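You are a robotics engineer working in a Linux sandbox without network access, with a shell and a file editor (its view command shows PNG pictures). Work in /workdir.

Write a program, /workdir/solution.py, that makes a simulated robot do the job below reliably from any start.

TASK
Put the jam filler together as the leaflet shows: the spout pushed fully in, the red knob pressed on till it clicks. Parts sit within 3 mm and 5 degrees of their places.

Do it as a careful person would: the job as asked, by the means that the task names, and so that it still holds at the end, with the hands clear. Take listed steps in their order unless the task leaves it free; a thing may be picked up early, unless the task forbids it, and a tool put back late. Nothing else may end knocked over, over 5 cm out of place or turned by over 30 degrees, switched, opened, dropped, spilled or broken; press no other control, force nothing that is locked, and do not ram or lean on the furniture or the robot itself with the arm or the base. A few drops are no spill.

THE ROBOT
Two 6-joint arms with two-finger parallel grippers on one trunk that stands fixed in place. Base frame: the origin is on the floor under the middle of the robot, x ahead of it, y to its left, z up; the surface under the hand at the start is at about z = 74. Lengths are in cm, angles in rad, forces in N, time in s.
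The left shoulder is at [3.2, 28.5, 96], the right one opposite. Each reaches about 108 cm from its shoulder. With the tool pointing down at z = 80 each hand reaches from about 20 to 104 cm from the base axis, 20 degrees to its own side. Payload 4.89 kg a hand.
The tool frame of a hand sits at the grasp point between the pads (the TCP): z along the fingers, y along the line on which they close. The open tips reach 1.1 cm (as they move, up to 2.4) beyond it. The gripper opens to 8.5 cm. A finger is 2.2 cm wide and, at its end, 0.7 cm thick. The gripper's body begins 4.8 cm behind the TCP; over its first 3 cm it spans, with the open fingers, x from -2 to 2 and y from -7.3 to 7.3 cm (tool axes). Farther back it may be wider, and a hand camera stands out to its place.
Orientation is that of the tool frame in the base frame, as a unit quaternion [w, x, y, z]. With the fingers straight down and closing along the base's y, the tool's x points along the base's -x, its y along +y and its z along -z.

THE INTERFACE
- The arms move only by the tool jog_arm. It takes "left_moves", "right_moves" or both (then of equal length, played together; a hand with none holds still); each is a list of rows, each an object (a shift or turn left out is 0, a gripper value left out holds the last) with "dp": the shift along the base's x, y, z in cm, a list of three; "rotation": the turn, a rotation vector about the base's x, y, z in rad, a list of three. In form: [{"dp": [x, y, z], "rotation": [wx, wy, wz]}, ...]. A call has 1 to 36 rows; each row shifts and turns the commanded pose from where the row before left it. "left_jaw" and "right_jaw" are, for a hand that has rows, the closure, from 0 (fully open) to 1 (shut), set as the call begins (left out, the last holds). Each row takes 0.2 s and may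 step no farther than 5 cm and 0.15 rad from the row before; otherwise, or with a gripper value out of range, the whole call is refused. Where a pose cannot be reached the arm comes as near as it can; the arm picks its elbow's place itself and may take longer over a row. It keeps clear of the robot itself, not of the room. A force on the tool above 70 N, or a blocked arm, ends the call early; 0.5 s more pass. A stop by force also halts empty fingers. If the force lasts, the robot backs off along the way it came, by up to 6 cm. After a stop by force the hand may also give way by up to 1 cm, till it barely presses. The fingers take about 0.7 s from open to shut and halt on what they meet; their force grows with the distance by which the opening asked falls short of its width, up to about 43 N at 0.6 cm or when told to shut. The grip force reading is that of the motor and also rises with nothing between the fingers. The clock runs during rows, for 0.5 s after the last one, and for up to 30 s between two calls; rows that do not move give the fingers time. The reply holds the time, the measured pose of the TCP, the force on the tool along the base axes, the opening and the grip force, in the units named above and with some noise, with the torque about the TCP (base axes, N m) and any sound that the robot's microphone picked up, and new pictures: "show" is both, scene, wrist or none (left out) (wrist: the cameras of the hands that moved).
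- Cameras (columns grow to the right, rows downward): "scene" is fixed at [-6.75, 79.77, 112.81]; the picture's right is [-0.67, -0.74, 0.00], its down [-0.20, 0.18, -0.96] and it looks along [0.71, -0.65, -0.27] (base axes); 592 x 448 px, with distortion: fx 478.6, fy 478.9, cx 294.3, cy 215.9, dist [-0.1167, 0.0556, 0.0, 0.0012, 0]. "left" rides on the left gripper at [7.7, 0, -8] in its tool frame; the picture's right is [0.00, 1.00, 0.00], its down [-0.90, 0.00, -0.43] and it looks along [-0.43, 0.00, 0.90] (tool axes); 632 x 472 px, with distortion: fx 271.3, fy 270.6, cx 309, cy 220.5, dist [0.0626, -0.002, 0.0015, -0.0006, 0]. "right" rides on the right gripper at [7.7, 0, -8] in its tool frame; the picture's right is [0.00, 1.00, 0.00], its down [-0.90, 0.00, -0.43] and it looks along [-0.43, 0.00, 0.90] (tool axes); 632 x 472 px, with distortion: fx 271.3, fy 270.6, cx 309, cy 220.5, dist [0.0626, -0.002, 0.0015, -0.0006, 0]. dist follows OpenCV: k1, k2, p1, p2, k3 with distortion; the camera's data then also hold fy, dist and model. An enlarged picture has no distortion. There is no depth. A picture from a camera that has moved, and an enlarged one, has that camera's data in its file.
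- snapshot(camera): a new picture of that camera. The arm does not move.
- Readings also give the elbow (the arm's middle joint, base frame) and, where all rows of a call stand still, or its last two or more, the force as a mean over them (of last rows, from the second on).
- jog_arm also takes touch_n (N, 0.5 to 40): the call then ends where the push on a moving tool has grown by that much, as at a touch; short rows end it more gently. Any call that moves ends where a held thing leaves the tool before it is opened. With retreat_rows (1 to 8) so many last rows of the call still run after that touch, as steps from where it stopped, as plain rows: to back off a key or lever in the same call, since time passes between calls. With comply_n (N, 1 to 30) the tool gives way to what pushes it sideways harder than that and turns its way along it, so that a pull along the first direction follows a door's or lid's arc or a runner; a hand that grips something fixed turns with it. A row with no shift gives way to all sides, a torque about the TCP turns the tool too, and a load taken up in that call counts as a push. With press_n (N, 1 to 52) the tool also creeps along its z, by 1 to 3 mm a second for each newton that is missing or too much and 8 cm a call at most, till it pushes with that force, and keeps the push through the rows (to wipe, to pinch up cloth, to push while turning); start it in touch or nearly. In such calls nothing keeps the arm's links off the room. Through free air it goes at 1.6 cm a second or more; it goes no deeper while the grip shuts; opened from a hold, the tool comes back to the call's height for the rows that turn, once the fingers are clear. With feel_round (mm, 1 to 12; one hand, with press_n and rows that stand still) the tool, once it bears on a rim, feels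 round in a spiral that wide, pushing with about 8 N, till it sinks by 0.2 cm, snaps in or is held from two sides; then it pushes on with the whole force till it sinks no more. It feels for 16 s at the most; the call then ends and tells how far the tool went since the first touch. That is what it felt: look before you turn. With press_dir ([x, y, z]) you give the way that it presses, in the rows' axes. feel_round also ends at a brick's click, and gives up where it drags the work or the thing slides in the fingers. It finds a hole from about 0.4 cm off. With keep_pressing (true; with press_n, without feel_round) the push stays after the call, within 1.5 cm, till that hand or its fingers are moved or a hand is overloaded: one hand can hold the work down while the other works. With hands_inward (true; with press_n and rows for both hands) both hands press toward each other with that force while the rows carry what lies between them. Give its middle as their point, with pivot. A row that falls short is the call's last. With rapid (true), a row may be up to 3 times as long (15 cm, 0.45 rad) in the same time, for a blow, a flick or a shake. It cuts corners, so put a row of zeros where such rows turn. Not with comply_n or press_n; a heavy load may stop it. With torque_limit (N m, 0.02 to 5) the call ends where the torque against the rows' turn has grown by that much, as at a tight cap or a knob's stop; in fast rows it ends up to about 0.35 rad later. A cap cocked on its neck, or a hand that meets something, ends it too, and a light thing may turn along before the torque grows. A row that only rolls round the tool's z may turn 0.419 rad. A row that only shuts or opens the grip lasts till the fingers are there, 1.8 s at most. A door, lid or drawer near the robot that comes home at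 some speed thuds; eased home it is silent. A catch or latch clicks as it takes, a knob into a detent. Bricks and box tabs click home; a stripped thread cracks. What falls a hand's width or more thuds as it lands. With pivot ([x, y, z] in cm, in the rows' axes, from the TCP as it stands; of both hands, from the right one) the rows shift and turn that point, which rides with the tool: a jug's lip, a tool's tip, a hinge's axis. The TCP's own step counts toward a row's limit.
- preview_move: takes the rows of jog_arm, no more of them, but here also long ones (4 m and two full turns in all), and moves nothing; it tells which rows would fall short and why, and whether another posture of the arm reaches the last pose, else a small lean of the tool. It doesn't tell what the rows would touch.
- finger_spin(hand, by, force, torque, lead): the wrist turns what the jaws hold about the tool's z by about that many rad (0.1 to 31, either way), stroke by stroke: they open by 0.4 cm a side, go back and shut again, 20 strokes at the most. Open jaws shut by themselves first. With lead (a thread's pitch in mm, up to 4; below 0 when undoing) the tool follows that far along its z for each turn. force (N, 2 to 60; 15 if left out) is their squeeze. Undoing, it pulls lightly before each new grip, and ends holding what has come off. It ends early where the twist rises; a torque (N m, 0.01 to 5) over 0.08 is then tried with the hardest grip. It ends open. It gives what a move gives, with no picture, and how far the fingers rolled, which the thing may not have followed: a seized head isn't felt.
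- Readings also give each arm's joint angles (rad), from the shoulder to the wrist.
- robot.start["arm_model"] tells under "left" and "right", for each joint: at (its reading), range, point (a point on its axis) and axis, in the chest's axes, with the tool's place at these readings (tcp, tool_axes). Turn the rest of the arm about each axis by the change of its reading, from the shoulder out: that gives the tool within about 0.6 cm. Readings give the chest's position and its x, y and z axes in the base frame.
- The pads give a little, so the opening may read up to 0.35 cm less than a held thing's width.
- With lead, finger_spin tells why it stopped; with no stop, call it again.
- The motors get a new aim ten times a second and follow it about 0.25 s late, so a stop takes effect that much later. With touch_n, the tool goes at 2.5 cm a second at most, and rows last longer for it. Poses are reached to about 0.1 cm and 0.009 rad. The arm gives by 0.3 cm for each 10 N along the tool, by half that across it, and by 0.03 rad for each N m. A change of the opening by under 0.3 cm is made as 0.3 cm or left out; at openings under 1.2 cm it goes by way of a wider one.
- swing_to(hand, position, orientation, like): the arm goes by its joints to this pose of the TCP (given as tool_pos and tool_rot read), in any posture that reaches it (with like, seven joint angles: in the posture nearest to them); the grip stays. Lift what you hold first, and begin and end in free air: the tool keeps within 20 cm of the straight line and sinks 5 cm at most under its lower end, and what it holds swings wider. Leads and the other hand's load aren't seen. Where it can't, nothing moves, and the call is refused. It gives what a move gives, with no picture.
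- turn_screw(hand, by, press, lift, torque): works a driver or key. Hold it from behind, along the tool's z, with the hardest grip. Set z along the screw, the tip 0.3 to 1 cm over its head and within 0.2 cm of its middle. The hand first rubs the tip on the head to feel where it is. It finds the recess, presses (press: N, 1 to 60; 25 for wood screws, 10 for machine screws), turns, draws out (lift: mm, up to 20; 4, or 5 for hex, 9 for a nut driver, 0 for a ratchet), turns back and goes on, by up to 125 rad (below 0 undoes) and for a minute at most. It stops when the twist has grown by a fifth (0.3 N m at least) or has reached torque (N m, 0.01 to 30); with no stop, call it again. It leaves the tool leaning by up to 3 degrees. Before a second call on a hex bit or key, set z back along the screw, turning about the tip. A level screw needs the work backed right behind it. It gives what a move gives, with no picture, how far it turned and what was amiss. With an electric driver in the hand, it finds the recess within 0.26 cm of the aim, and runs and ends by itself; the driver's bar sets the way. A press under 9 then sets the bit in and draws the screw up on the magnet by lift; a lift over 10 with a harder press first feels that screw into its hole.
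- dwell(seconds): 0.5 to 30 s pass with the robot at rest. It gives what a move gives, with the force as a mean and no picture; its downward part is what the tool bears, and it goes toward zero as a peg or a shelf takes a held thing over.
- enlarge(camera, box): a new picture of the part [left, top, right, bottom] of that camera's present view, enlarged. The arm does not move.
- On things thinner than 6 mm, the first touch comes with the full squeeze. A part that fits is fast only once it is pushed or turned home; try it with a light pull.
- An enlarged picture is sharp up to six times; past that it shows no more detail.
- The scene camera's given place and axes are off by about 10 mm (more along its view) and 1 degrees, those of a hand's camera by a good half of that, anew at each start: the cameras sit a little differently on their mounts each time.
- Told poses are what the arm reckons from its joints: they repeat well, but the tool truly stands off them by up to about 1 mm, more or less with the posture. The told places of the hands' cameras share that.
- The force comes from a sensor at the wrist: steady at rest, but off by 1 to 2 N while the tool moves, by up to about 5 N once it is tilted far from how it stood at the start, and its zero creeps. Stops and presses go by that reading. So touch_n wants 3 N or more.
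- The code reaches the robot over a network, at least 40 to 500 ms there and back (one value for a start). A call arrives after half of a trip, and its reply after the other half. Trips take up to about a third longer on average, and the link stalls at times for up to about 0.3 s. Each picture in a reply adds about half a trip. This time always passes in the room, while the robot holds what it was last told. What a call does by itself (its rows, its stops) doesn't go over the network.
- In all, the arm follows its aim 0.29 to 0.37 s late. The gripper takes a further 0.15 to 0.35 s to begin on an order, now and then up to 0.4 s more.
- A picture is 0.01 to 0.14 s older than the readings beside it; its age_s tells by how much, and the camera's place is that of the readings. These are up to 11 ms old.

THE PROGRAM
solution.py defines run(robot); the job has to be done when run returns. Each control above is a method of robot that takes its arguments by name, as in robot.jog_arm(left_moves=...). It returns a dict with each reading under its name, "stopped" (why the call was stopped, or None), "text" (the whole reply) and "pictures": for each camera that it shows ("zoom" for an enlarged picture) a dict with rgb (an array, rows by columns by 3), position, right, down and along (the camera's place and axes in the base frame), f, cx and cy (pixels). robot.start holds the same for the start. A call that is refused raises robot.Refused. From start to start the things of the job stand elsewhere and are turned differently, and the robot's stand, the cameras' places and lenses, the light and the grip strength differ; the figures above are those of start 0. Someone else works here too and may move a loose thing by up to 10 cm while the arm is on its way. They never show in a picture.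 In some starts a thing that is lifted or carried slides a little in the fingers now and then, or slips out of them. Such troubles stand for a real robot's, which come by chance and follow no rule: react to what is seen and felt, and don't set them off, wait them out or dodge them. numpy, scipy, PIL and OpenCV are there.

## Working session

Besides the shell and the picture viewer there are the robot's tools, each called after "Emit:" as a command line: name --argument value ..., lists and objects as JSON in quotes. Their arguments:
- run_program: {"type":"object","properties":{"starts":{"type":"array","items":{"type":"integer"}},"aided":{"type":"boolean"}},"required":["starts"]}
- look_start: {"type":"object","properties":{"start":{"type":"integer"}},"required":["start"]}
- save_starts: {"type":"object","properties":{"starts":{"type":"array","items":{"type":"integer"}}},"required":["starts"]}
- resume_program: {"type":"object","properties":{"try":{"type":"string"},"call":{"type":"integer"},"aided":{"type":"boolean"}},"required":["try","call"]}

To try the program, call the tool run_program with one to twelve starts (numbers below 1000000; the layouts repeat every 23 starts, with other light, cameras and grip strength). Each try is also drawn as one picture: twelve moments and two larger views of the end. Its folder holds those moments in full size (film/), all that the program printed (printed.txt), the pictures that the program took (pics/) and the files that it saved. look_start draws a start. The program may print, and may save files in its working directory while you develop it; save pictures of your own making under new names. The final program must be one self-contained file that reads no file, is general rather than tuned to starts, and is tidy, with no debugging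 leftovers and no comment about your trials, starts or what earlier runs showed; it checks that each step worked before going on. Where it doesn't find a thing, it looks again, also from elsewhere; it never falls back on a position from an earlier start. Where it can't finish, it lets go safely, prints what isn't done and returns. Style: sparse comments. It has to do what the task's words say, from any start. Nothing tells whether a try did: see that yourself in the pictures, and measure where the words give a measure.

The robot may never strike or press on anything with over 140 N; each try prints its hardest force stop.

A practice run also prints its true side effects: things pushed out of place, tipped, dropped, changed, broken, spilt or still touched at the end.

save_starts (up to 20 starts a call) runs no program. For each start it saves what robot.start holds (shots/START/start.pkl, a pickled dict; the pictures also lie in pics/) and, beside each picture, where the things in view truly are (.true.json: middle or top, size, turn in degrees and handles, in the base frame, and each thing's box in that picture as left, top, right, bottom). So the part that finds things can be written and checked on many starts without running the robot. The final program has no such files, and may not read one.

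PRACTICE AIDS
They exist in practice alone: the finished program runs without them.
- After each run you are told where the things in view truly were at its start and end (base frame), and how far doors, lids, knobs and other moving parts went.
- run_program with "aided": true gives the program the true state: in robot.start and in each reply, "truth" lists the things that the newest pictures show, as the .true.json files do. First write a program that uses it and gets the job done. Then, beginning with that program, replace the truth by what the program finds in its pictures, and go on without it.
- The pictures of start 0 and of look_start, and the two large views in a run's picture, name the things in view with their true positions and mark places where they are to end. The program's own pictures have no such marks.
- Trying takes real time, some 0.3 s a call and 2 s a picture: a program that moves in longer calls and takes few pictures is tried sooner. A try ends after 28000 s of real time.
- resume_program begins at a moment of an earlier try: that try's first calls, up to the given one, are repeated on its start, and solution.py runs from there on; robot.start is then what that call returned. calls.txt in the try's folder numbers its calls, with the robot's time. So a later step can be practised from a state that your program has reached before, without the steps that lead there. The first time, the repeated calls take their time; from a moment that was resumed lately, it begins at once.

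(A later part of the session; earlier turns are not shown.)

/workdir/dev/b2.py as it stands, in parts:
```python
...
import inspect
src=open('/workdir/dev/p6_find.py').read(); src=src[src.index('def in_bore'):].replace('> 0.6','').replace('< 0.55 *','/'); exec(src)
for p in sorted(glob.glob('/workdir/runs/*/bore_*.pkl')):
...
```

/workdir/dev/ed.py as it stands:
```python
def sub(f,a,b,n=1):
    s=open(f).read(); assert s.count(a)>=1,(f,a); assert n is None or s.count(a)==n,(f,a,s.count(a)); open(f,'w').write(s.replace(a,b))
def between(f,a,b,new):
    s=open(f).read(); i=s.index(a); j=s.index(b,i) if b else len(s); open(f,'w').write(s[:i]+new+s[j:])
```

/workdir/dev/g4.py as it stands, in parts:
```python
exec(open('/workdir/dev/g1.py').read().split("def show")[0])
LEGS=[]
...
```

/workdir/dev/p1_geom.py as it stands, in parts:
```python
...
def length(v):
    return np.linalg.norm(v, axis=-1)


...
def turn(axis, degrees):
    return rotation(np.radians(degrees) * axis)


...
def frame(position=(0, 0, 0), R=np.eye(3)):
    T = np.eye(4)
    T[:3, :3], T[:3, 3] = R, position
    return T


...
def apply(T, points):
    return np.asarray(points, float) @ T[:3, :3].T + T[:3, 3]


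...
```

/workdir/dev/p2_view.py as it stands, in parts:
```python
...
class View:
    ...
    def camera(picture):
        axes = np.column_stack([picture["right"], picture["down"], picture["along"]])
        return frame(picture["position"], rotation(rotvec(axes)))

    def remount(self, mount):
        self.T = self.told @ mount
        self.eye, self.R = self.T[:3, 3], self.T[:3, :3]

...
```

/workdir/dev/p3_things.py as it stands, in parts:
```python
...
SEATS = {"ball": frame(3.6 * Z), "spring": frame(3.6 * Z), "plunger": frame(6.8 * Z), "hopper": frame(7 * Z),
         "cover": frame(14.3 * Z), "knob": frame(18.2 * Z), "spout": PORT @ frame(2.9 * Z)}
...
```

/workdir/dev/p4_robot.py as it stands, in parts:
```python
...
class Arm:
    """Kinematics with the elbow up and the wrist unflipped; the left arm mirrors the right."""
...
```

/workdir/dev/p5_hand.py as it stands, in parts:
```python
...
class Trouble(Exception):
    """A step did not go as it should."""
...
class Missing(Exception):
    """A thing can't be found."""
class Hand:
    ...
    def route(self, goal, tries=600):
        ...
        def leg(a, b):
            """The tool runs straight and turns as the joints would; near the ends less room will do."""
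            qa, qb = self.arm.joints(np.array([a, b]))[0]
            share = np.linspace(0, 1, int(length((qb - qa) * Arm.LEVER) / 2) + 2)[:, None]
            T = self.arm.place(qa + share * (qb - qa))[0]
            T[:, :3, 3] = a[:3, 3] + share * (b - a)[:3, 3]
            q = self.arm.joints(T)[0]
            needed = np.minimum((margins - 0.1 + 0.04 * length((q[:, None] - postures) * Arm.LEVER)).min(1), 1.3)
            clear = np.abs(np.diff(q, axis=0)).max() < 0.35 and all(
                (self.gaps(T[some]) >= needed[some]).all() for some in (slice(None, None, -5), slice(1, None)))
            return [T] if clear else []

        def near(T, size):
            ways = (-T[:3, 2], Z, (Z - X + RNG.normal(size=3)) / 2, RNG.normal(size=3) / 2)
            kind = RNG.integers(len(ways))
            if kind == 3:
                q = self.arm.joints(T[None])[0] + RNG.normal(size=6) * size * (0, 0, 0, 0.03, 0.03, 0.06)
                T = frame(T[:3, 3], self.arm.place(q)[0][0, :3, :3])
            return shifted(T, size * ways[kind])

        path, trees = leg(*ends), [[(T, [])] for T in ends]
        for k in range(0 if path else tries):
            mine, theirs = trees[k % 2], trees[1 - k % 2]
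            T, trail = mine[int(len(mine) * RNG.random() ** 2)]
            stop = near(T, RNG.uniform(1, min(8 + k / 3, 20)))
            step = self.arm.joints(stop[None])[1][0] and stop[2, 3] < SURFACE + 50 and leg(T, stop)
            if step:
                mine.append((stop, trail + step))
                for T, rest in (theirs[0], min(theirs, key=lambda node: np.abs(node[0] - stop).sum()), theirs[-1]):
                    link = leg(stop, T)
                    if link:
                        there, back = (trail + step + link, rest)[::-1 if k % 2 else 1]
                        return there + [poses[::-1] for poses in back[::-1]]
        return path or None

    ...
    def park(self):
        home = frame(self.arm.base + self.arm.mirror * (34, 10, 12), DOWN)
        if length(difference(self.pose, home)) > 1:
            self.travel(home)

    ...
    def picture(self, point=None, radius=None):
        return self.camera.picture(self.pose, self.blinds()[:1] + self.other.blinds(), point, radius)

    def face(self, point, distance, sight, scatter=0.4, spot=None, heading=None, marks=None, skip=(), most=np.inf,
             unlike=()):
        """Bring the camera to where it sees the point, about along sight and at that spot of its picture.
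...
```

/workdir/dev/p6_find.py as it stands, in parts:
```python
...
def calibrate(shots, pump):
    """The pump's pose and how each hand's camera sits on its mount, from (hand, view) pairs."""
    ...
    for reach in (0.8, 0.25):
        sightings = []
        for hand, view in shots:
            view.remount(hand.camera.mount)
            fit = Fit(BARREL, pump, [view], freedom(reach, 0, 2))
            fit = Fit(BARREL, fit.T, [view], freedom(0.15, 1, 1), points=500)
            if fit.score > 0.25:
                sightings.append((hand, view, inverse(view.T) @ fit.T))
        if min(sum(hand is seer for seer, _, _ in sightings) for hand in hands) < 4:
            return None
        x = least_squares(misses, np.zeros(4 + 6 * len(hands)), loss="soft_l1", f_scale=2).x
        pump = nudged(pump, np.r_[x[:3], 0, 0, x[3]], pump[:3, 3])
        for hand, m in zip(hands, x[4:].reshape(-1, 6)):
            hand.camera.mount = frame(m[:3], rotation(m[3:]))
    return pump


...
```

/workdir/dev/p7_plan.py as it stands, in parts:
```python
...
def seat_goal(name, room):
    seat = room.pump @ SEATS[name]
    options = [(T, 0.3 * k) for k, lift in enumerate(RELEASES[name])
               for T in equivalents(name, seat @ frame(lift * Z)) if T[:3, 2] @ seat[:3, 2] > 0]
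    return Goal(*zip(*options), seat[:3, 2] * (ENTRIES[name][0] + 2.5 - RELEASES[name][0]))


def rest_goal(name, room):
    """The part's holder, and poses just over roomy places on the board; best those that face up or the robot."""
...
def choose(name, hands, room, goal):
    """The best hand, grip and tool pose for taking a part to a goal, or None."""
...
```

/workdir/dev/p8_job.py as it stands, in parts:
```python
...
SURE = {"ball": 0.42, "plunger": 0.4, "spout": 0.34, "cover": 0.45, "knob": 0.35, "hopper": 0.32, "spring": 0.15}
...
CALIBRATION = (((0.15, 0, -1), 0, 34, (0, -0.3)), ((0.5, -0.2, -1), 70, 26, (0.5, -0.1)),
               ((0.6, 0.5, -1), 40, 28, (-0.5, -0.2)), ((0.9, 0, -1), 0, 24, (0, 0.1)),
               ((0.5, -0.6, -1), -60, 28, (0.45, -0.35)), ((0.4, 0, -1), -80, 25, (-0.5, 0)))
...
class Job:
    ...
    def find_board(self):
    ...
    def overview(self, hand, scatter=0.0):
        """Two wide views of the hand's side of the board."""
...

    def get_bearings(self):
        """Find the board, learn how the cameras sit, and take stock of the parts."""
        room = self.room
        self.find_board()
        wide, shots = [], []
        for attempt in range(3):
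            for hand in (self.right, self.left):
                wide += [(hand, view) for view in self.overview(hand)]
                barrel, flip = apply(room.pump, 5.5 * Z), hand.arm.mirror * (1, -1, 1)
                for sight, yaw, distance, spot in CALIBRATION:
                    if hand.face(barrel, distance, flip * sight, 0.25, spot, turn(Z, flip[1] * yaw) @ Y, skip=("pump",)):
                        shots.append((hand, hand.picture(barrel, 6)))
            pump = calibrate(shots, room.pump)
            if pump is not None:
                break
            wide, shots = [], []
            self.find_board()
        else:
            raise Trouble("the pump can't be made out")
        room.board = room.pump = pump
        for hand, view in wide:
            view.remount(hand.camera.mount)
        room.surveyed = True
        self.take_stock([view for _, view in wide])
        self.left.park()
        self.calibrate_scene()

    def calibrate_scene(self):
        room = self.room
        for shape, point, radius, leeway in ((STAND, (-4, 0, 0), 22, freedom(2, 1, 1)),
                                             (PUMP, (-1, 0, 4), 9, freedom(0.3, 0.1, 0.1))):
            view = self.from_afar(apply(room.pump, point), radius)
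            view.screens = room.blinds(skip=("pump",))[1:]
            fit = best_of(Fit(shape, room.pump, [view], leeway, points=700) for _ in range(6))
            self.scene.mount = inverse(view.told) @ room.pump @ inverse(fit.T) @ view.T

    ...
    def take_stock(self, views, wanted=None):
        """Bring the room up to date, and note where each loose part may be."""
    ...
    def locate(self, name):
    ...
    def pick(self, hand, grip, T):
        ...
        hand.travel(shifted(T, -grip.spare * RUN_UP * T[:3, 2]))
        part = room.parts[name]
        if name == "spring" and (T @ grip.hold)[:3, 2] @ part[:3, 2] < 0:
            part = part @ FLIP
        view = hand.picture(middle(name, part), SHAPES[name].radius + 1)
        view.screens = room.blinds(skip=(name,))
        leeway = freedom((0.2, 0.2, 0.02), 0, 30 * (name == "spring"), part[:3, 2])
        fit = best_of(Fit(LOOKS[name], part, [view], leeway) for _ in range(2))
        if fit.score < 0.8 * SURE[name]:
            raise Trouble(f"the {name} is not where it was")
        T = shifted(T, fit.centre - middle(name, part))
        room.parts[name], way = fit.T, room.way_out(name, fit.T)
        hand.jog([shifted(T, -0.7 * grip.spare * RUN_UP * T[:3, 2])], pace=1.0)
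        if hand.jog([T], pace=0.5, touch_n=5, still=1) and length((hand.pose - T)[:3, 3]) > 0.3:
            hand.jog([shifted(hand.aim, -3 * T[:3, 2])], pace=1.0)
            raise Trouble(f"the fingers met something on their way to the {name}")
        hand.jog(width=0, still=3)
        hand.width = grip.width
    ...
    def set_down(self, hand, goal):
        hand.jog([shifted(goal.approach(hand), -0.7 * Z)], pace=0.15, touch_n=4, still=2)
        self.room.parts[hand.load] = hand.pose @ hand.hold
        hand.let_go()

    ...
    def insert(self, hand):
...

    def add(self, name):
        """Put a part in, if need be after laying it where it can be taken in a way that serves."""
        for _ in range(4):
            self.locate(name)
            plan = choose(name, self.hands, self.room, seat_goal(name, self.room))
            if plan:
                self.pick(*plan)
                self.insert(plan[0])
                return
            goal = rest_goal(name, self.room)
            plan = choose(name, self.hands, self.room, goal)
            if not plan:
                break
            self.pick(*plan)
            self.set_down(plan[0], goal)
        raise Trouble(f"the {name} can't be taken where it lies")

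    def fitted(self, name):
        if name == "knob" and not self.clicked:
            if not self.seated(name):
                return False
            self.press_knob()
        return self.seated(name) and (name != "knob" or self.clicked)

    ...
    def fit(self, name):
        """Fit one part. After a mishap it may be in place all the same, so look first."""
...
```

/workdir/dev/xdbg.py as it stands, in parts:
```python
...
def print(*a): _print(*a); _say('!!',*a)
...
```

```bash
cd /workdir; cat > /tmp/e.py <<'EOF'
import sys; sys.path.insert(0,'/workdir/dev')
from ed import sub, between
P='/workdir/dev/'
f=P+'p5_hand.py'
sub(f,'''            needed = np.minimum((margins - 0.1 + 0.04 * length((q[:, None] - postures) * Arm.LEVER)).min(1), 1.3)
''','''            gain = length((q[:, None] - postures) * Arm.LEVER) * (0.04 + 0.15 * np.maximum(-margins, 0))
            needed = np.minimum((margins - 0.1 + gain).min(1), 1.3)
''')
sub(f,'''        path, trees = leg(*ends), [[(T, [])] for T in ends]
''','''        def shortened(legs):
            for j in range(len(legs) - 1, 0, -1):
                direct = leg(legs[0][0], legs[j][-1])
                if direct:
                    return direct + shortened(legs[j + 1:])
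            return legs and legs[:1] + shortened(legs[1:])

        path, trees = leg(*ends), [[(T, [])] for T in ends]
''')
sub(f,'return there + [poses[::-1] for poses in back[::-1]]','return shortened(there + [poses[::-1] for poses in back[::-1]])')
f=P+'p8_job.py'
between(f,'    def get_bearings(self):','    def calibrate_scene','''    def survey(self):
        """Find the board, learn how the cameras sit, and take stock of the parts."""
        room, wide, shots = self.room, [], []
        self.find_board()
        for hand in (self.right, self.left):
            wide += [(hand, view) for view in self.overview(hand)]
            barrel, flip = apply(room.pump, 5.5 * Z), hand.arm.mirror * (1, -1, 1)
            for sight, yaw, distance, spot in CALIBRATION:
                if hand.face(barrel, distance, flip * sight, 0.25, spot, turn(Z, flip[1] * yaw) @ Y, skip=("pump",)):
                    shots.append((hand, hand.picture(barrel, 6)))
        room.board = room.pump = calibrate(shots, room.pump)
        for hand, view in wide:
            view.remount(hand.camera.mount)
        room.surveyed = True
        self.take_stock([view for _, view in wide])
        self.left.park()
        self.calibrate_scene()

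    def get_bearings(self):
        for _ in range(4):
            try:
                return self.survey()
            except Trouble as trouble:
                print(trouble)
        raise Missing("the pump can't be made out")

''')
sub(f,'''        if fit.score < 0.8 * SURE[name]:
            raise Trouble(f"the {name} can't be made out in the fingers")''','''        if max(fit.scores, default=0) < 0.8 * SURE[name]:
            raise Trouble(f"the {name} can't be made out in the fingers")''')
between(f,'    def add(self, name):','    def fitted(self','''    def lay_out(self, name):
        goal = rest_goal(name, self.room)
        plan = choose(name, self.hands, self.room, goal)
        if not plan:
            raise Trouble(f"the {name} can't be taken where it lies")
        self.pick(*plan)
        self.set_down(plan[0], goal)

    def add(self, name):
        """Put a part in, if need be after laying it where it can be taken in a way that serves."""
        for _ in range(4):
            self.locate(name)
            plan = choose(name, self.hands, self.room, seat_goal(name, self.room))
            if plan:
                self.pick(*plan)
                return self.insert(plan[0])
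            self.lay_out(name)
        raise Trouble(f"no grip on the {name} serves")

    def look_ahead(self, name):
        """Fetch a part now if the stack on the pump would later be in the arms' way."""
        room, parts = self.room, self.room.parts
        if name in parts and not self.done.count("plunger"):
            room.parts = {**parts, **{other: room.pump @ SEATS[other] @ frame(Z) for other in STACK}}
            open_to_hand = choose(name, self.hands, room, rest_goal(name, room))
            room.parts = parts
            if not open_to_hand:
                self.locate(name)
                self.lay_out(name)

''')
sub(P+'p6_find.py','''        if min(sum(hand is seer for seer, _, _ in sightings) for hand in hands) < 4:
            return None''','''        if len(hands) < 2 or min(sum(hand is seer for seer, _, _ in sightings) for hand in hands) < 4:
            raise Trouble("too few clear views of the pump")''')
EOF
python3 /tmp/e.py; grep -n "def fit(self" -A45 dev/p8_job.py | head -50
```

```text
422:    def fit(self, name):
423-        """Fit one part. After a mishap it may be in place all the same, so look first."""
424-        trouble = None
425-        for _ in range(7):
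426-            try:
427-                if isinstance(trouble, PumpMoved):
428-                    self.find_pump()
429-                if not (trouble and self.fitted(name)):
430-                    self.add(name)
431-                    if not self.fitted(name):
432-                        raise Trouble(f"the {name} does not sit in its place")
433-                self.done.append(name)
434-                return
435-            except Trouble as error:
436-                trouble = error
437-                print(trouble)
438-                self.empty_hands()
439-        raise Trouble(f"the {name} could not be fitted")
440-
441-
442-def run(robot):
443-    job = Job(robot)
444-    try:
445-        job.get_bearings()
446-        for name in SHAPES:
447-            job.fit(name)
448-    except (Trouble, Missing, robot.Refused) as trouble:
449-        print(f"Stopped: {trouble}. Not fitted: {', '.join(name for name in SHAPES if name not in job.done)}.")
450-    job.empty_hands()
451-    for hand in job.hands:
452-        try:
453-            hand.park()
454-        except Trouble as trouble:
455-            print(trouble)
```

```bash
cd /workdir; wc -l dev/p*.py
```

```text
  266 dev/p1_geom.py
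  242 dev/p2_view.py
  108 dev/p3_things.py
  110 dev/p4_robot.py
  245 dev/p5_hand.py
  192 dev/p6_find.py
  139 dev/p7_plan.py
  455 dev/p8_job.py
 1757 total
```

```bash
cd /workdir; cat dev/p8_job.py
```

```text
# ---------------------------------------------------------------- the job

# The least scores at which a fit counts as the part: in a wide view, and close up.
LIKELY = {"ball": 0.35, "plunger": 0.25, "spout": 0.15, "cover": 0.35, "knob": 0.35, "hopper": 0.3, "spring": 0.15}
SURE = {"ball": 0.42, "plunger": 0.4, "spout": 0.34, "cover": 0.45, "knob": 0.35, "hopper": 0.32, "spring": 0.15}
# Sight, turn of the picture, distance and spot in the picture for the looks that calibrate a camera.
CALIBRATION = (((0.15, 0, -1), 0, 34, (0, -0.3)), ((0.5, -0.2, -1), 70, 26, (0.5, -0.1)),
               ((0.6, 0.5, -1), 40, 28, (-0.5, -0.2)), ((0.9, 0, -1), 0, 24, (0, 0.1)),
               ((0.5, -0.6, -1), -60, 28, (0.45, -0.35)), ((0.4, 0, -1), -80, 25, (-0.5, 0)))


def middle(name, T):
    return apply(T, SHAPES[name].centre)


class Job:
    def __init__(self, robot):
        self.room = Room()
        self.left, self.right = self.hands = [Hand(robot, side, self.room) for side in ("left", "right")]
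        self.left.other, self.right.other = self.right, self.left
        self.scene = Camera(robot, "scene", np.eye(4))
        self.leads, self.done, self.clicked = {}, [], False

    # Looking

    def from_afar(self, point, radius):
        return self.scene.picture(np.eye(4), self.left.blinds() + self.right.blinds(), point, radius)

    def find_board(self):
        views = [hand.picture() for hand in self.hands]
        for hand, y, lean in ((self.right, -18, 20), (self.left, 8, 25), (self.right, -35, 30), (None, 0, 0)):
            stand = find_by_plate(STAND, views)
            if stand and stand.score > 0.15:
                self.room.board = self.room.pump = stand.T
                self.room.leaflet = find_leaflet(views, stand.T).T
                return
            if hand:
                hand.other.park()
                hand.travel(frame((58, y, 112), turn(Y, -lean) @ DOWN))
                views = [hand.picture(), views[0]]
        raise Trouble("the pump is not to be seen")

    def overview(self, hand, scatter=0.0):
        """Two wide views of the hand's side of the board."""
        hand.other.park()
        hand.jog(width=WIDE, still=1)
        views, flip = [], hand.arm.mirror * (1, -1, 1)
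        for point, eye in (((-5, 24, 0), (-18, 30, 38)), ((-5, 12, 0), (-18, 0, 38))):
            point, eye = apply(self.room.board, (flip * point, flip * eye))
            hand.face(point, 42, point - eye + scatter * RNG.normal(size=3) * (1, 1, 0), 0.15, (0, -0.25), Y)
            views.append(hand.picture(point, 24))
        return views

    def survey(self):
        """Find the board, learn how the cameras sit, and take stock of the parts."""
        room, wide, shots = self.room, [], []
        self.find_board()
        for hand in (self.right, self.left):
            wide += [(hand, view) for view in self.overview(hand)]
            barrel, flip = apply(room.pump, 5.5 * Z), hand.arm.mirror * (1, -1, 1)
            for sight, yaw, distance, spot in CALIBRATION:
                if hand.face(barrel, distance, flip * sight, 0.25, spot, turn(Z, flip[1] * yaw) @ Y, skip=("pump",)):
                    shots.append((hand, hand.picture(barrel, 6)))
        room.board = room.pump = calibrate(shots, room.pump)
        for hand, view in wide:
            view.remount(hand.camera.mount)
        room.surveyed = True
        self.take_stock([view for _, view in wide])
        self.left.park()
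        self.calibrate_scene()

    def get_bearings(self):
        for _ in range(4):
            try:
                return self.survey()
            except Trouble as trouble:
                print(trouble)
        raise Missing("the pump can't be made out")

    def calibrate_scene(self):
        room = self.room
        for shape, point, radius, leeway in ((STAND, (-4, 0, 0), 22, freedom(2, 1, 1)),
                                             (PUMP, (-1, 0, 4), 9, freedom(0.3, 0.1, 0.1))):
            view = self.from_afar(apply(room.pump, point), radius)
            view.screens = room.blinds(skip=("pump",))[1:]
            fit = best_of(Fit(shape, room.pump, [view], leeway, points=700) for _ in range(6))
            self.scene.mount = inverse(view.told) @ room.pump @ inverse(fit.T) @ view.T

    def assembly(self, names):
        return [(SHAPES[name], inverse(self.room.pump) @ self.room.parts[name]) for name in names if name in self.done]

    def find_pump(self):
        """Look for the pump anew; what is already fitted has gone with it."""
        room = self.room
        for scatter in (0, 5, 10):
            views = [view for hand in self.hands for view in self.overview(hand, scatter)]
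            fit = find_by_plate(Body(*PUMP.shapes, *self.assembly(("plunger", "hopper", "cover"))), views)
            if fit and fit.score > 0.2:
                room.parts.update({name: fit.T @ inverse(room.pump) @ room.parts[name] for name in self.done})
                room.pump = fit.T
                room.board = best_of(Fit(BOARD, T, views, freedom((0.5, 0.5, 0), 0, 1), points=700)
                                     for T in (room.board, fit.T)).T
                self.take_stock(views)
                return
        raise Missing("the pump is nowhere to be seen")

    def take_stock(self, views, wanted=None):
        """Bring the room up to date, and note where each loose part may be."""
        room = self.room
        room.leaflet = find_leaflet(views, room.board).T
        for name in [name for name in LIKELY if name not in self.done]:
            guesses = [room.parts.pop(name)] if name in room.parts else []
            guesses += [room.board @ HOLDERS[name]] if name in HOLDERS else []
            fits = [refit(name, T, views, room, 0.25, 2) for T in guesses]
            fits = sorted((fit for fit in fits if fit.score > LIKELY[name]), key=lambda fit: -fit.score)
            if not fits or name in (wanted, "spring"):
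                fits += search(name, views, room, enough=0.5)
            self.leads[name] = []
            for fit in fits:
                if all(length(fit.centre - middle(name, T)) > 2 for T in self.leads[name]):
                    self.leads[name].append(fit.T)
            if fits and (name == "spring" or fits[0].score > 0.7 * LIKELY[name]):
                room.parts[name] = fits[0].T

    def inspect(self, name, T):
        """A part's pose from two close views, if it is near T."""
        centre, radius = middle(name, T), SHAPES[name].radius
        marks = apply(T, SKINS[name][::12]) + 0.2 * Z
        views = []
        for hand in sorted(self.hands, key=lambda hand: abs(hand.arm.base[1] - centre[1] - 5)):
            for side in (-1, 1):
                if len(views) < 2:
                    hand.other.park()
                    sight = vec(0.45, 0.45 * side, -1)
                    if hand.face(centre, 18 + radius, sight, marks=marks, skip=(name,), most=0.6, unlike=views):
                        views.append(hand.picture(centre, radius + 1.5))
        fits = [refit(name, T, views, self.room, 0.35, 6) for _ in range(2)]
        if views and (name in ("knob", "spring") or best_of(fits).score < 1.3 * SURE[name]):
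            fits += search(name, views, self.room, centre, 2.0, count=12)
        for count in (3, 1):
            fits.sort(key=lambda fit: -fit.score)
            fits += [refit(name, fit.T @ spin, views, self.room, 0.12, 4)
                     for fit in fits[:count] for spin in SPINS[::6 if name == "spring" else 36]]
        fit = best_of(fits)
        return fit.T if len(fit.scores) == 2 and fit.score > SURE[name] and min(fit.scores) > 0.5 * SURE[name] else None

    def locate(self, name):
        for attempt in range(4):
            if attempt:
                views = [view for hand in self.hands for view in self.overview(hand, 5 * (attempt - 1))]
                self.take_stock(views, name)
            known = [self.room.parts[name]] if name in self.room.parts and not attempt else []
            for T in known or self.leads.pop(name, [])[:3]:
                self.room.parts[name] = T
                T = self.inspect(name, T)
                if T is not None:
                    self.room.parts[name] = T
                    return
                del self.room.parts[name]
        raise Missing(f"the {name} is nowhere to be seen")

    def second_view(self, hand, name, T, point, radius):
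        """A view of a part from afar or, where that is blocked, from the other hand."""
        other, marks = hand.other, apply(T, SKINS[name][::8])
        if other.facing is None or length(other.facing - point) > 3:
            eye = (self.scene.lens @ self.scene.mount)[:3, 3]
            seen = in_sight(marks, eye, self.room.blinds(skip=(name,)) + hand.blinds() + other.blinds(), 0.08)
            sight = other.arm.mirror * (0.4, 1, -0.7)
            if seen.mean() > 0.35 or not other.face(point, 30, sight, 0.6, marks=marks, skip=(name,), most=0.65):
                return self.from_afar(point, radius)
        return other.picture(point, radius)

    def register(self, hand, views):
        """Set each view right by the pump in it."""
        room = self.room
        body = Body(*BARREL.shapes, *self.assembly(("hopper", "cover")))
        load = [(SHAPES[hand.load], hand.pose @ hand.hold)] if hand.load not in (None, "spring") else []
        found = missed = False
        for view in views:
            view.screens = room.blinds(skip=("pump", *{"hopper", "cover"} & set(self.done))) + load
            across = np.vstack([along(view.eye, apply(room.pump, 8 * Z) - view.eye)[:3, :2], np.zeros((3, 2))])
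            fit = Fit(body, room.pump, [view], 0.25 * across, points=450)
            if fit.count > 30 and fit.score > 0.35:
                view.slide((room.pump - fit.T)[:3, 3])
                found = True
            missed |= fit.count > 80 and fit.score < 0.25
        if missed and not found:
            raise PumpMoved("the pump is not where it was")
        return views

    def seated(self, name):
        """Whether a look shows the part in its place."""
        room, seat = self.room, self.room.pump @ SEATS[name]
        hand = min(self.hands, key=lambda hand: length(hand.pose[:3, 3] - seat[:3, 3]))
        hand.other.park()
        if name in ("ball", "spring"):
            mouth = apply(room.pump, 8.6 * Z)
            hand.face(mouth, 19, vec(0.17, 0, -1), 0.03, skip=("pump",))
            if not in_bore(name, *self.register(hand, [hand.picture(mouth, 3.5)]), room.pump):
                return False
            room.parts[name] = seat
            return True
        centre = middle(name, seat)
        point = centre - 2 * Z * (name != "spout")
        hand.face(centre, 24, hand.arm.mirror * (0.5, 0.5, -1), skip=(name, "pump"))
        views = self.register(hand, [hand.picture(point, 8), self.second_view(hand, name, seat, point, 8)])
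        fit = best_of(refit(name, seat, views, room, *leeway) for leeway in ((0.12, 1.5), (0.3, 3), (0.8, 6)))
        if fit.score < SURE[name]:
            return False
        room.parts[name], off = fit.T, fit.centre - centre
        return length(off) < 0.3 and off @ seat[:3, 2] < 0.22 and angle(fit.T[:3, 2], seat[:3, 2]) < 5

    # Handling

    def pick(self, hand, grip, T):
        name, room = grip.name, self.room
        hand.other.park()
        hand.jog(width=grip.width + grip.spare, still=1)
        hand.travel(shifted(T, -grip.spare * RUN_UP * T[:3, 2]))
        part = room.parts[name]
        if name == "spring" and (T @ grip.hold)[:3, 2] @ part[:3, 2] < 0:
            part = part @ FLIP
        view = hand.picture(middle(name, part), SHAPES[name].radius + 1)
        view.screens = room.blinds(skip=(name,))
        leeway = freedom((0.2, 0.2, 0.02), 0, 30 * (name == "spring"), part[:3, 2])
        fit = best_of(Fit(LOOKS[name], part, [view], leeway) for _ in range(2))
        if fit.score < 0.8 * SURE[name]:
            raise Trouble(f"the {name} is not where it was")
        T = shifted(T, fit.centre - middle(name, part))
        room.parts[name], way = fit.T, room.way_out(name, fit.T)
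        hand.jog([shifted(T, -0.7 * grip.spare * RUN_UP * T[:3, 2])], pace=1.0)
        if hand.jog([T], pace=0.5, touch_n=5, still=1) and length((hand.pose - T)[:3, 3]) > 0.3:
            hand.jog([shifted(hand.aim, -3 * T[:3, 2])], pace=1.0)
            raise Trouble(f"the fingers met something on their way to the {name}")
        hand.jog(width=0, still=3)
        hand.width = grip.width
        if not 0.45 * grip.width < hand.opening < grip.width + 0.5:
            hand.width = max(hand.opening, grip.width)
            hand.let_go()
            raise Trouble(f"the fingers missed the {name}")
        del room.parts[name]
        hand.load, hand.hold = name, motion(inverse(T) @ fit.T, grip.hold) @ inverse(T) @ fit.T
        if hand.jog([shifted(hand.aim, way)], pace=0.5, touch_n=12):
            raise Trouble(f"the {name} does not come free")

    def set_down(self, hand, goal):
        hand.jog([shifted(goal.approach(hand), -0.7 * Z)], pace=0.15, touch_n=4, still=2)
        self.room.parts[hand.load] = hand.pose @ hand.hold
        hand.let_go()

    def lead_in(self, name, back):
        """The part's pose that far back from its seat; the cover and the knob go by the plunger's pin."""
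        room = self.room
        T = room.pump @ SEATS[name] @ frame(back * Z)
        if name in ("cover", "knob"):
            pin = apply(room.parts["plunger"], 12.6 * Z)
            share = min(back / ENTRIES[name][0], 1) if name == "cover" else 1
            T = shifted(T, share * (pin - T[:3, 3]) * (1, 1, 0))
        return T

    def sight_load(self, hand, entry, closely):
        """See how the load lies in the fingers; it may have slid, or swung about the line between the pads."""
        name, room, held = hand.load, self.room, hand.pose @ hand.hold
        point, radius = self.lead_in(name, entry + 1)[:3, 3], max(4, SHAPES[name].radius)
        second = self.second_view(hand, name, held, point, radius) if closely else self.from_afar(point, radius)
        views = self.register(hand, [hand.picture(point, radius), second])
        fit = best_of(refit(name, held, views, room, *leeway) for leeway in ((0.1, 1), (0.3, 3)))
        if fit.score < 1.3 * SURE[name]:
            pads = apply(hand.pose, (fingertip(hand.width) - 0.8) * Z)
            seeds = (nudged(held, np.r_[0, 0, 0, a * hand.pose[:3, 1]], pads) for a in np.arange(-4, 5) * 0.2)
            other = best_of(refit(name, T, views, room, 0.6, 5) for T in seeds)
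            if other.score > max(1.15 * fit.score, 0.4) and other.count > 0.6 * fit.count:
                fit = other
        if max(fit.scores, default=0) < 0.8 * SURE[name]:
            raise Trouble(f"the {name} can't be made out in the fingers")
        hand.hold = inverse(hand.pose) @ fit.T
        if name in ("cover", "knob") and closely:
            room.parts[name] = fit.T
            plunger = refit("plunger", room.parts["plunger"], views, room, 0.06, 0.6)
            del room.parts[name]
            if plunger.score > 0.8 * SURE["plunger"]:
                room.parts["plunger"] = plunger.T

    def bring(self, hand):
        """Carry the load to where it can go straight in."""
        name = hand.load
        goal = seat_goal(name, self.room)
        for _ in range(3):
            hold = hand.hold
            goal.approach(hand)
            self.sight_load(hand, ENTRIES[name][0], False)
            if angle(hold[:3, 2], hand.hold[:3, 2]) < 6 and length((hold - hand.hold)[:3, 3]) < 1:
                hand.jog([hand.bringing(self.lead_in(name, entry + 0.8)) for entry in ENTRIES[name]],
                         pace=0.5, still=2, touch_n=6)
                return
        raise Trouble(f"the {name} keeps sliding in the fingers")

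    def align(self, hand, entry):
        """Hold the load just short of its entry, in line by sight."""
        for _ in range(4):
            self.sight_load(hand, entry, True)
            goal = hand.bringing(self.lead_in(hand.load, entry + 0.8))
            change = difference(goal, hand.pose)
            if length(change[3:]) > 0.2:
                break
            hand.jog([goal], pace=0.5, still=2, touch_n=6)
            if length(change[:3]) < 0.5 and length(change[3:]) < 0.05:
                return
        raise Trouble(f"the {hand.load} won't come into line")

    def push(self, hand, entry, release):
        """Slide the load in from its entry, feeling round where it catches; whether it went far enough."""
        name = hand.load
        seat = self.lead_in(name, 0)

        def short_by():
            return (hand.pose @ hand.hold - seat)[:3, 3] @ seat[:3, 2] - RELEASES[name][-1]

        beyond = 0 if release > 0.5 else 0.35 if name == "spout" else 0.25
        stops = [back for back in (entry + 0.3, entry - 1.5) if back > release + 0.5] + [release - beyond]
        stopped = hand.jog([hand.bringing(self.lead_in(name, back)) for back in stops], pace=0.15, touch_n=6, still=3)
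        if stopped and short_by() > 0.2:
            hand.jog(still=3, press_n=7, feel_round=3, press_dir=(-seat[:3, 2]).tolist())
        return short_by() < 0.25

    def insert(self, hand):
        name, entry = hand.load, ENTRIES[hand.load][-1]
        self.bring(hand)
        hand.heard_click = False
        for _ in range(3):
            self.align(hand, entry)
            ends = np.array([hand.bringing(self.lead_in(name, back)) for back in RELEASES[name]])
            free = np.flatnonzero(hand.gaps(ends, skip=(name,), alone=True) > -0.1)
            if not len(free):
                raise Trouble(f"the {name} has slid too far in the fingers")
            if self.push(hand, entry, RELEASES[name][free[0]]):
                self.room.parts[name] = self.lead_in(name, 0)
                hand.let_go()
                self.clicked = hand.heard_click
                return
            hand.jog([hand.bringing(self.lead_in(name, entry + 1.0))], pace=0.5, still=2)
        raise Trouble(f"the {name} does not go in")

    def press_knob(self):
        """Press on the knob's top with the shut fingers until it clicks."""
        top = apply(self.room.parts["knob"], 3.1 * Z)
        options = []
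        for hand, lean in itertools.product(self.hands, (0, 10, -10, 20, -20)):
            hold = frame((-np.sign(lean), 0, fingertip(0)), turn(Y, 180 - lean))
            T, prices = Goal(frame(top) @ SPINS, np.zeros(len(SPINS)), 3 * Z).ranked(hand, "knob", hold, 0, 0)
            options.append((prices[0] + abs(lean) / 20, hand, T[0]))
        price, hand, T = min(options, key=lambda option: option[0])
        if price == np.inf:
            raise Trouble("no way to press the knob")
        hand.other.park()
        hand.travel(shifted(T, 3 * Z))
        hand.jog(width=0.15, still=2)
        hand.heard_click = False
        for force in (22, 30, 40):
            hand.jog([shifted(T, 0.6 * Z)], pace=0.6, still=1)
            stopped = hand.jog([shifted(T, -(0.3 + 0.065 * force) * Z)], pace=0.1, touch_n=force, still=2)
            self.clicked = hand.heard_click or bool(stopped and force == 40)
            if self.clicked:
                break
        hand.jog([shifted(T, 3 * Z)], pace=1.0)

    def lay_out(self, name):
        goal = rest_goal(name, self.room)
        plan = choose(name, self.hands, self.room, goal)
        if not plan:
            raise Trouble(f"the {name} can't be taken where it lies")
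        self.pick(*plan)
        self.set_down(plan[0], goal)

    def add(self, name):
        """Put a part in, if need be after laying it where it can be taken in a way that serves."""
        for _ in range(4):
            self.locate(name)
            plan = choose(name, self.hands, self.room, seat_goal(name, self.room))
            if plan:
                self.pick(*plan)
                return self.insert(plan[0])
            self.lay_out(name)
        raise Trouble(f"no grip on the {name} serves")

    def look_ahead(self, name):
        """Fetch a part now if the stack on the pump would later be in the arms' way."""
        room, parts = self.room, self.room.parts
        if name in parts and not self.done.count("plunger"):
            room.parts = {**parts, **{other: room.pump @ SEATS[other] @ frame(Z) for other in STACK}}
            open_to_hand = choose(name, self.hands, room, rest_goal(name, room))
            room.parts = parts
            if not open_to_hand:
                self.locate(name)
                self.lay_out(name)

    def fitted(self, name):
        if name == "knob" and not self.clicked:
            if not self.seated(name):
                return False
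            self.press_knob()
        return self.seated(name) and (name != "knob" or self.clicked)

    def empty_hands(self):
        for hand in self.hands:
            for _ in range(3):
                try:
                    if hand.load:
                        hand.other.park()
                        way = self.room.way_out(hand.load, hand.pose @ hand.hold)
                        hand.jog([shifted(hand.aim, way)], pace=0.5, touch_n=10)
                        self.set_down(hand, rest_goal(hand.load, self.room))
                except Trouble as trouble:
                    print(trouble)
            if hand.load:
                hand.load = None
                hand.jog([shifted(hand.aim, (SURFACE - hand.aim[2, 3]) * Z)], pace=0.3, touch_n=4)
                hand.let_go()

    def fit(self, name):
        """Fit one part. After a mishap it may be in place all the same, so look first."""
        trouble = None
        for _ in range(7):
            try:
                if isinstance(trouble, PumpMoved):
                    self.find_pump()
                if not (trouble and self.fitted(name)):
                    self.add(name)
                    if not self.fitted(name):
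                        raise Trouble(f"the {name} does not sit in its place")
                self.done.append(name)
                return
            except Trouble as error:
                trouble = error
                print(trouble)
                self.empty_hands()
        raise Trouble(f"the {name} could not be fitted")


def run(robot):
    job = Job(robot)
    try:
        job.get_bearings()
        for name in SHAPES:
            job.fit(name)
    except (Trouble, Missing, robot.Refused) as trouble:
        print(f"Stopped: {trouble}. Not fitted: {', '.join(name for name in SHAPES if name not in job.done)}.")
    job.empty_hands()
    for hand in job.hands:
        try:
            hand.park()
        except Trouble as trouble:
            print(trouble)
```

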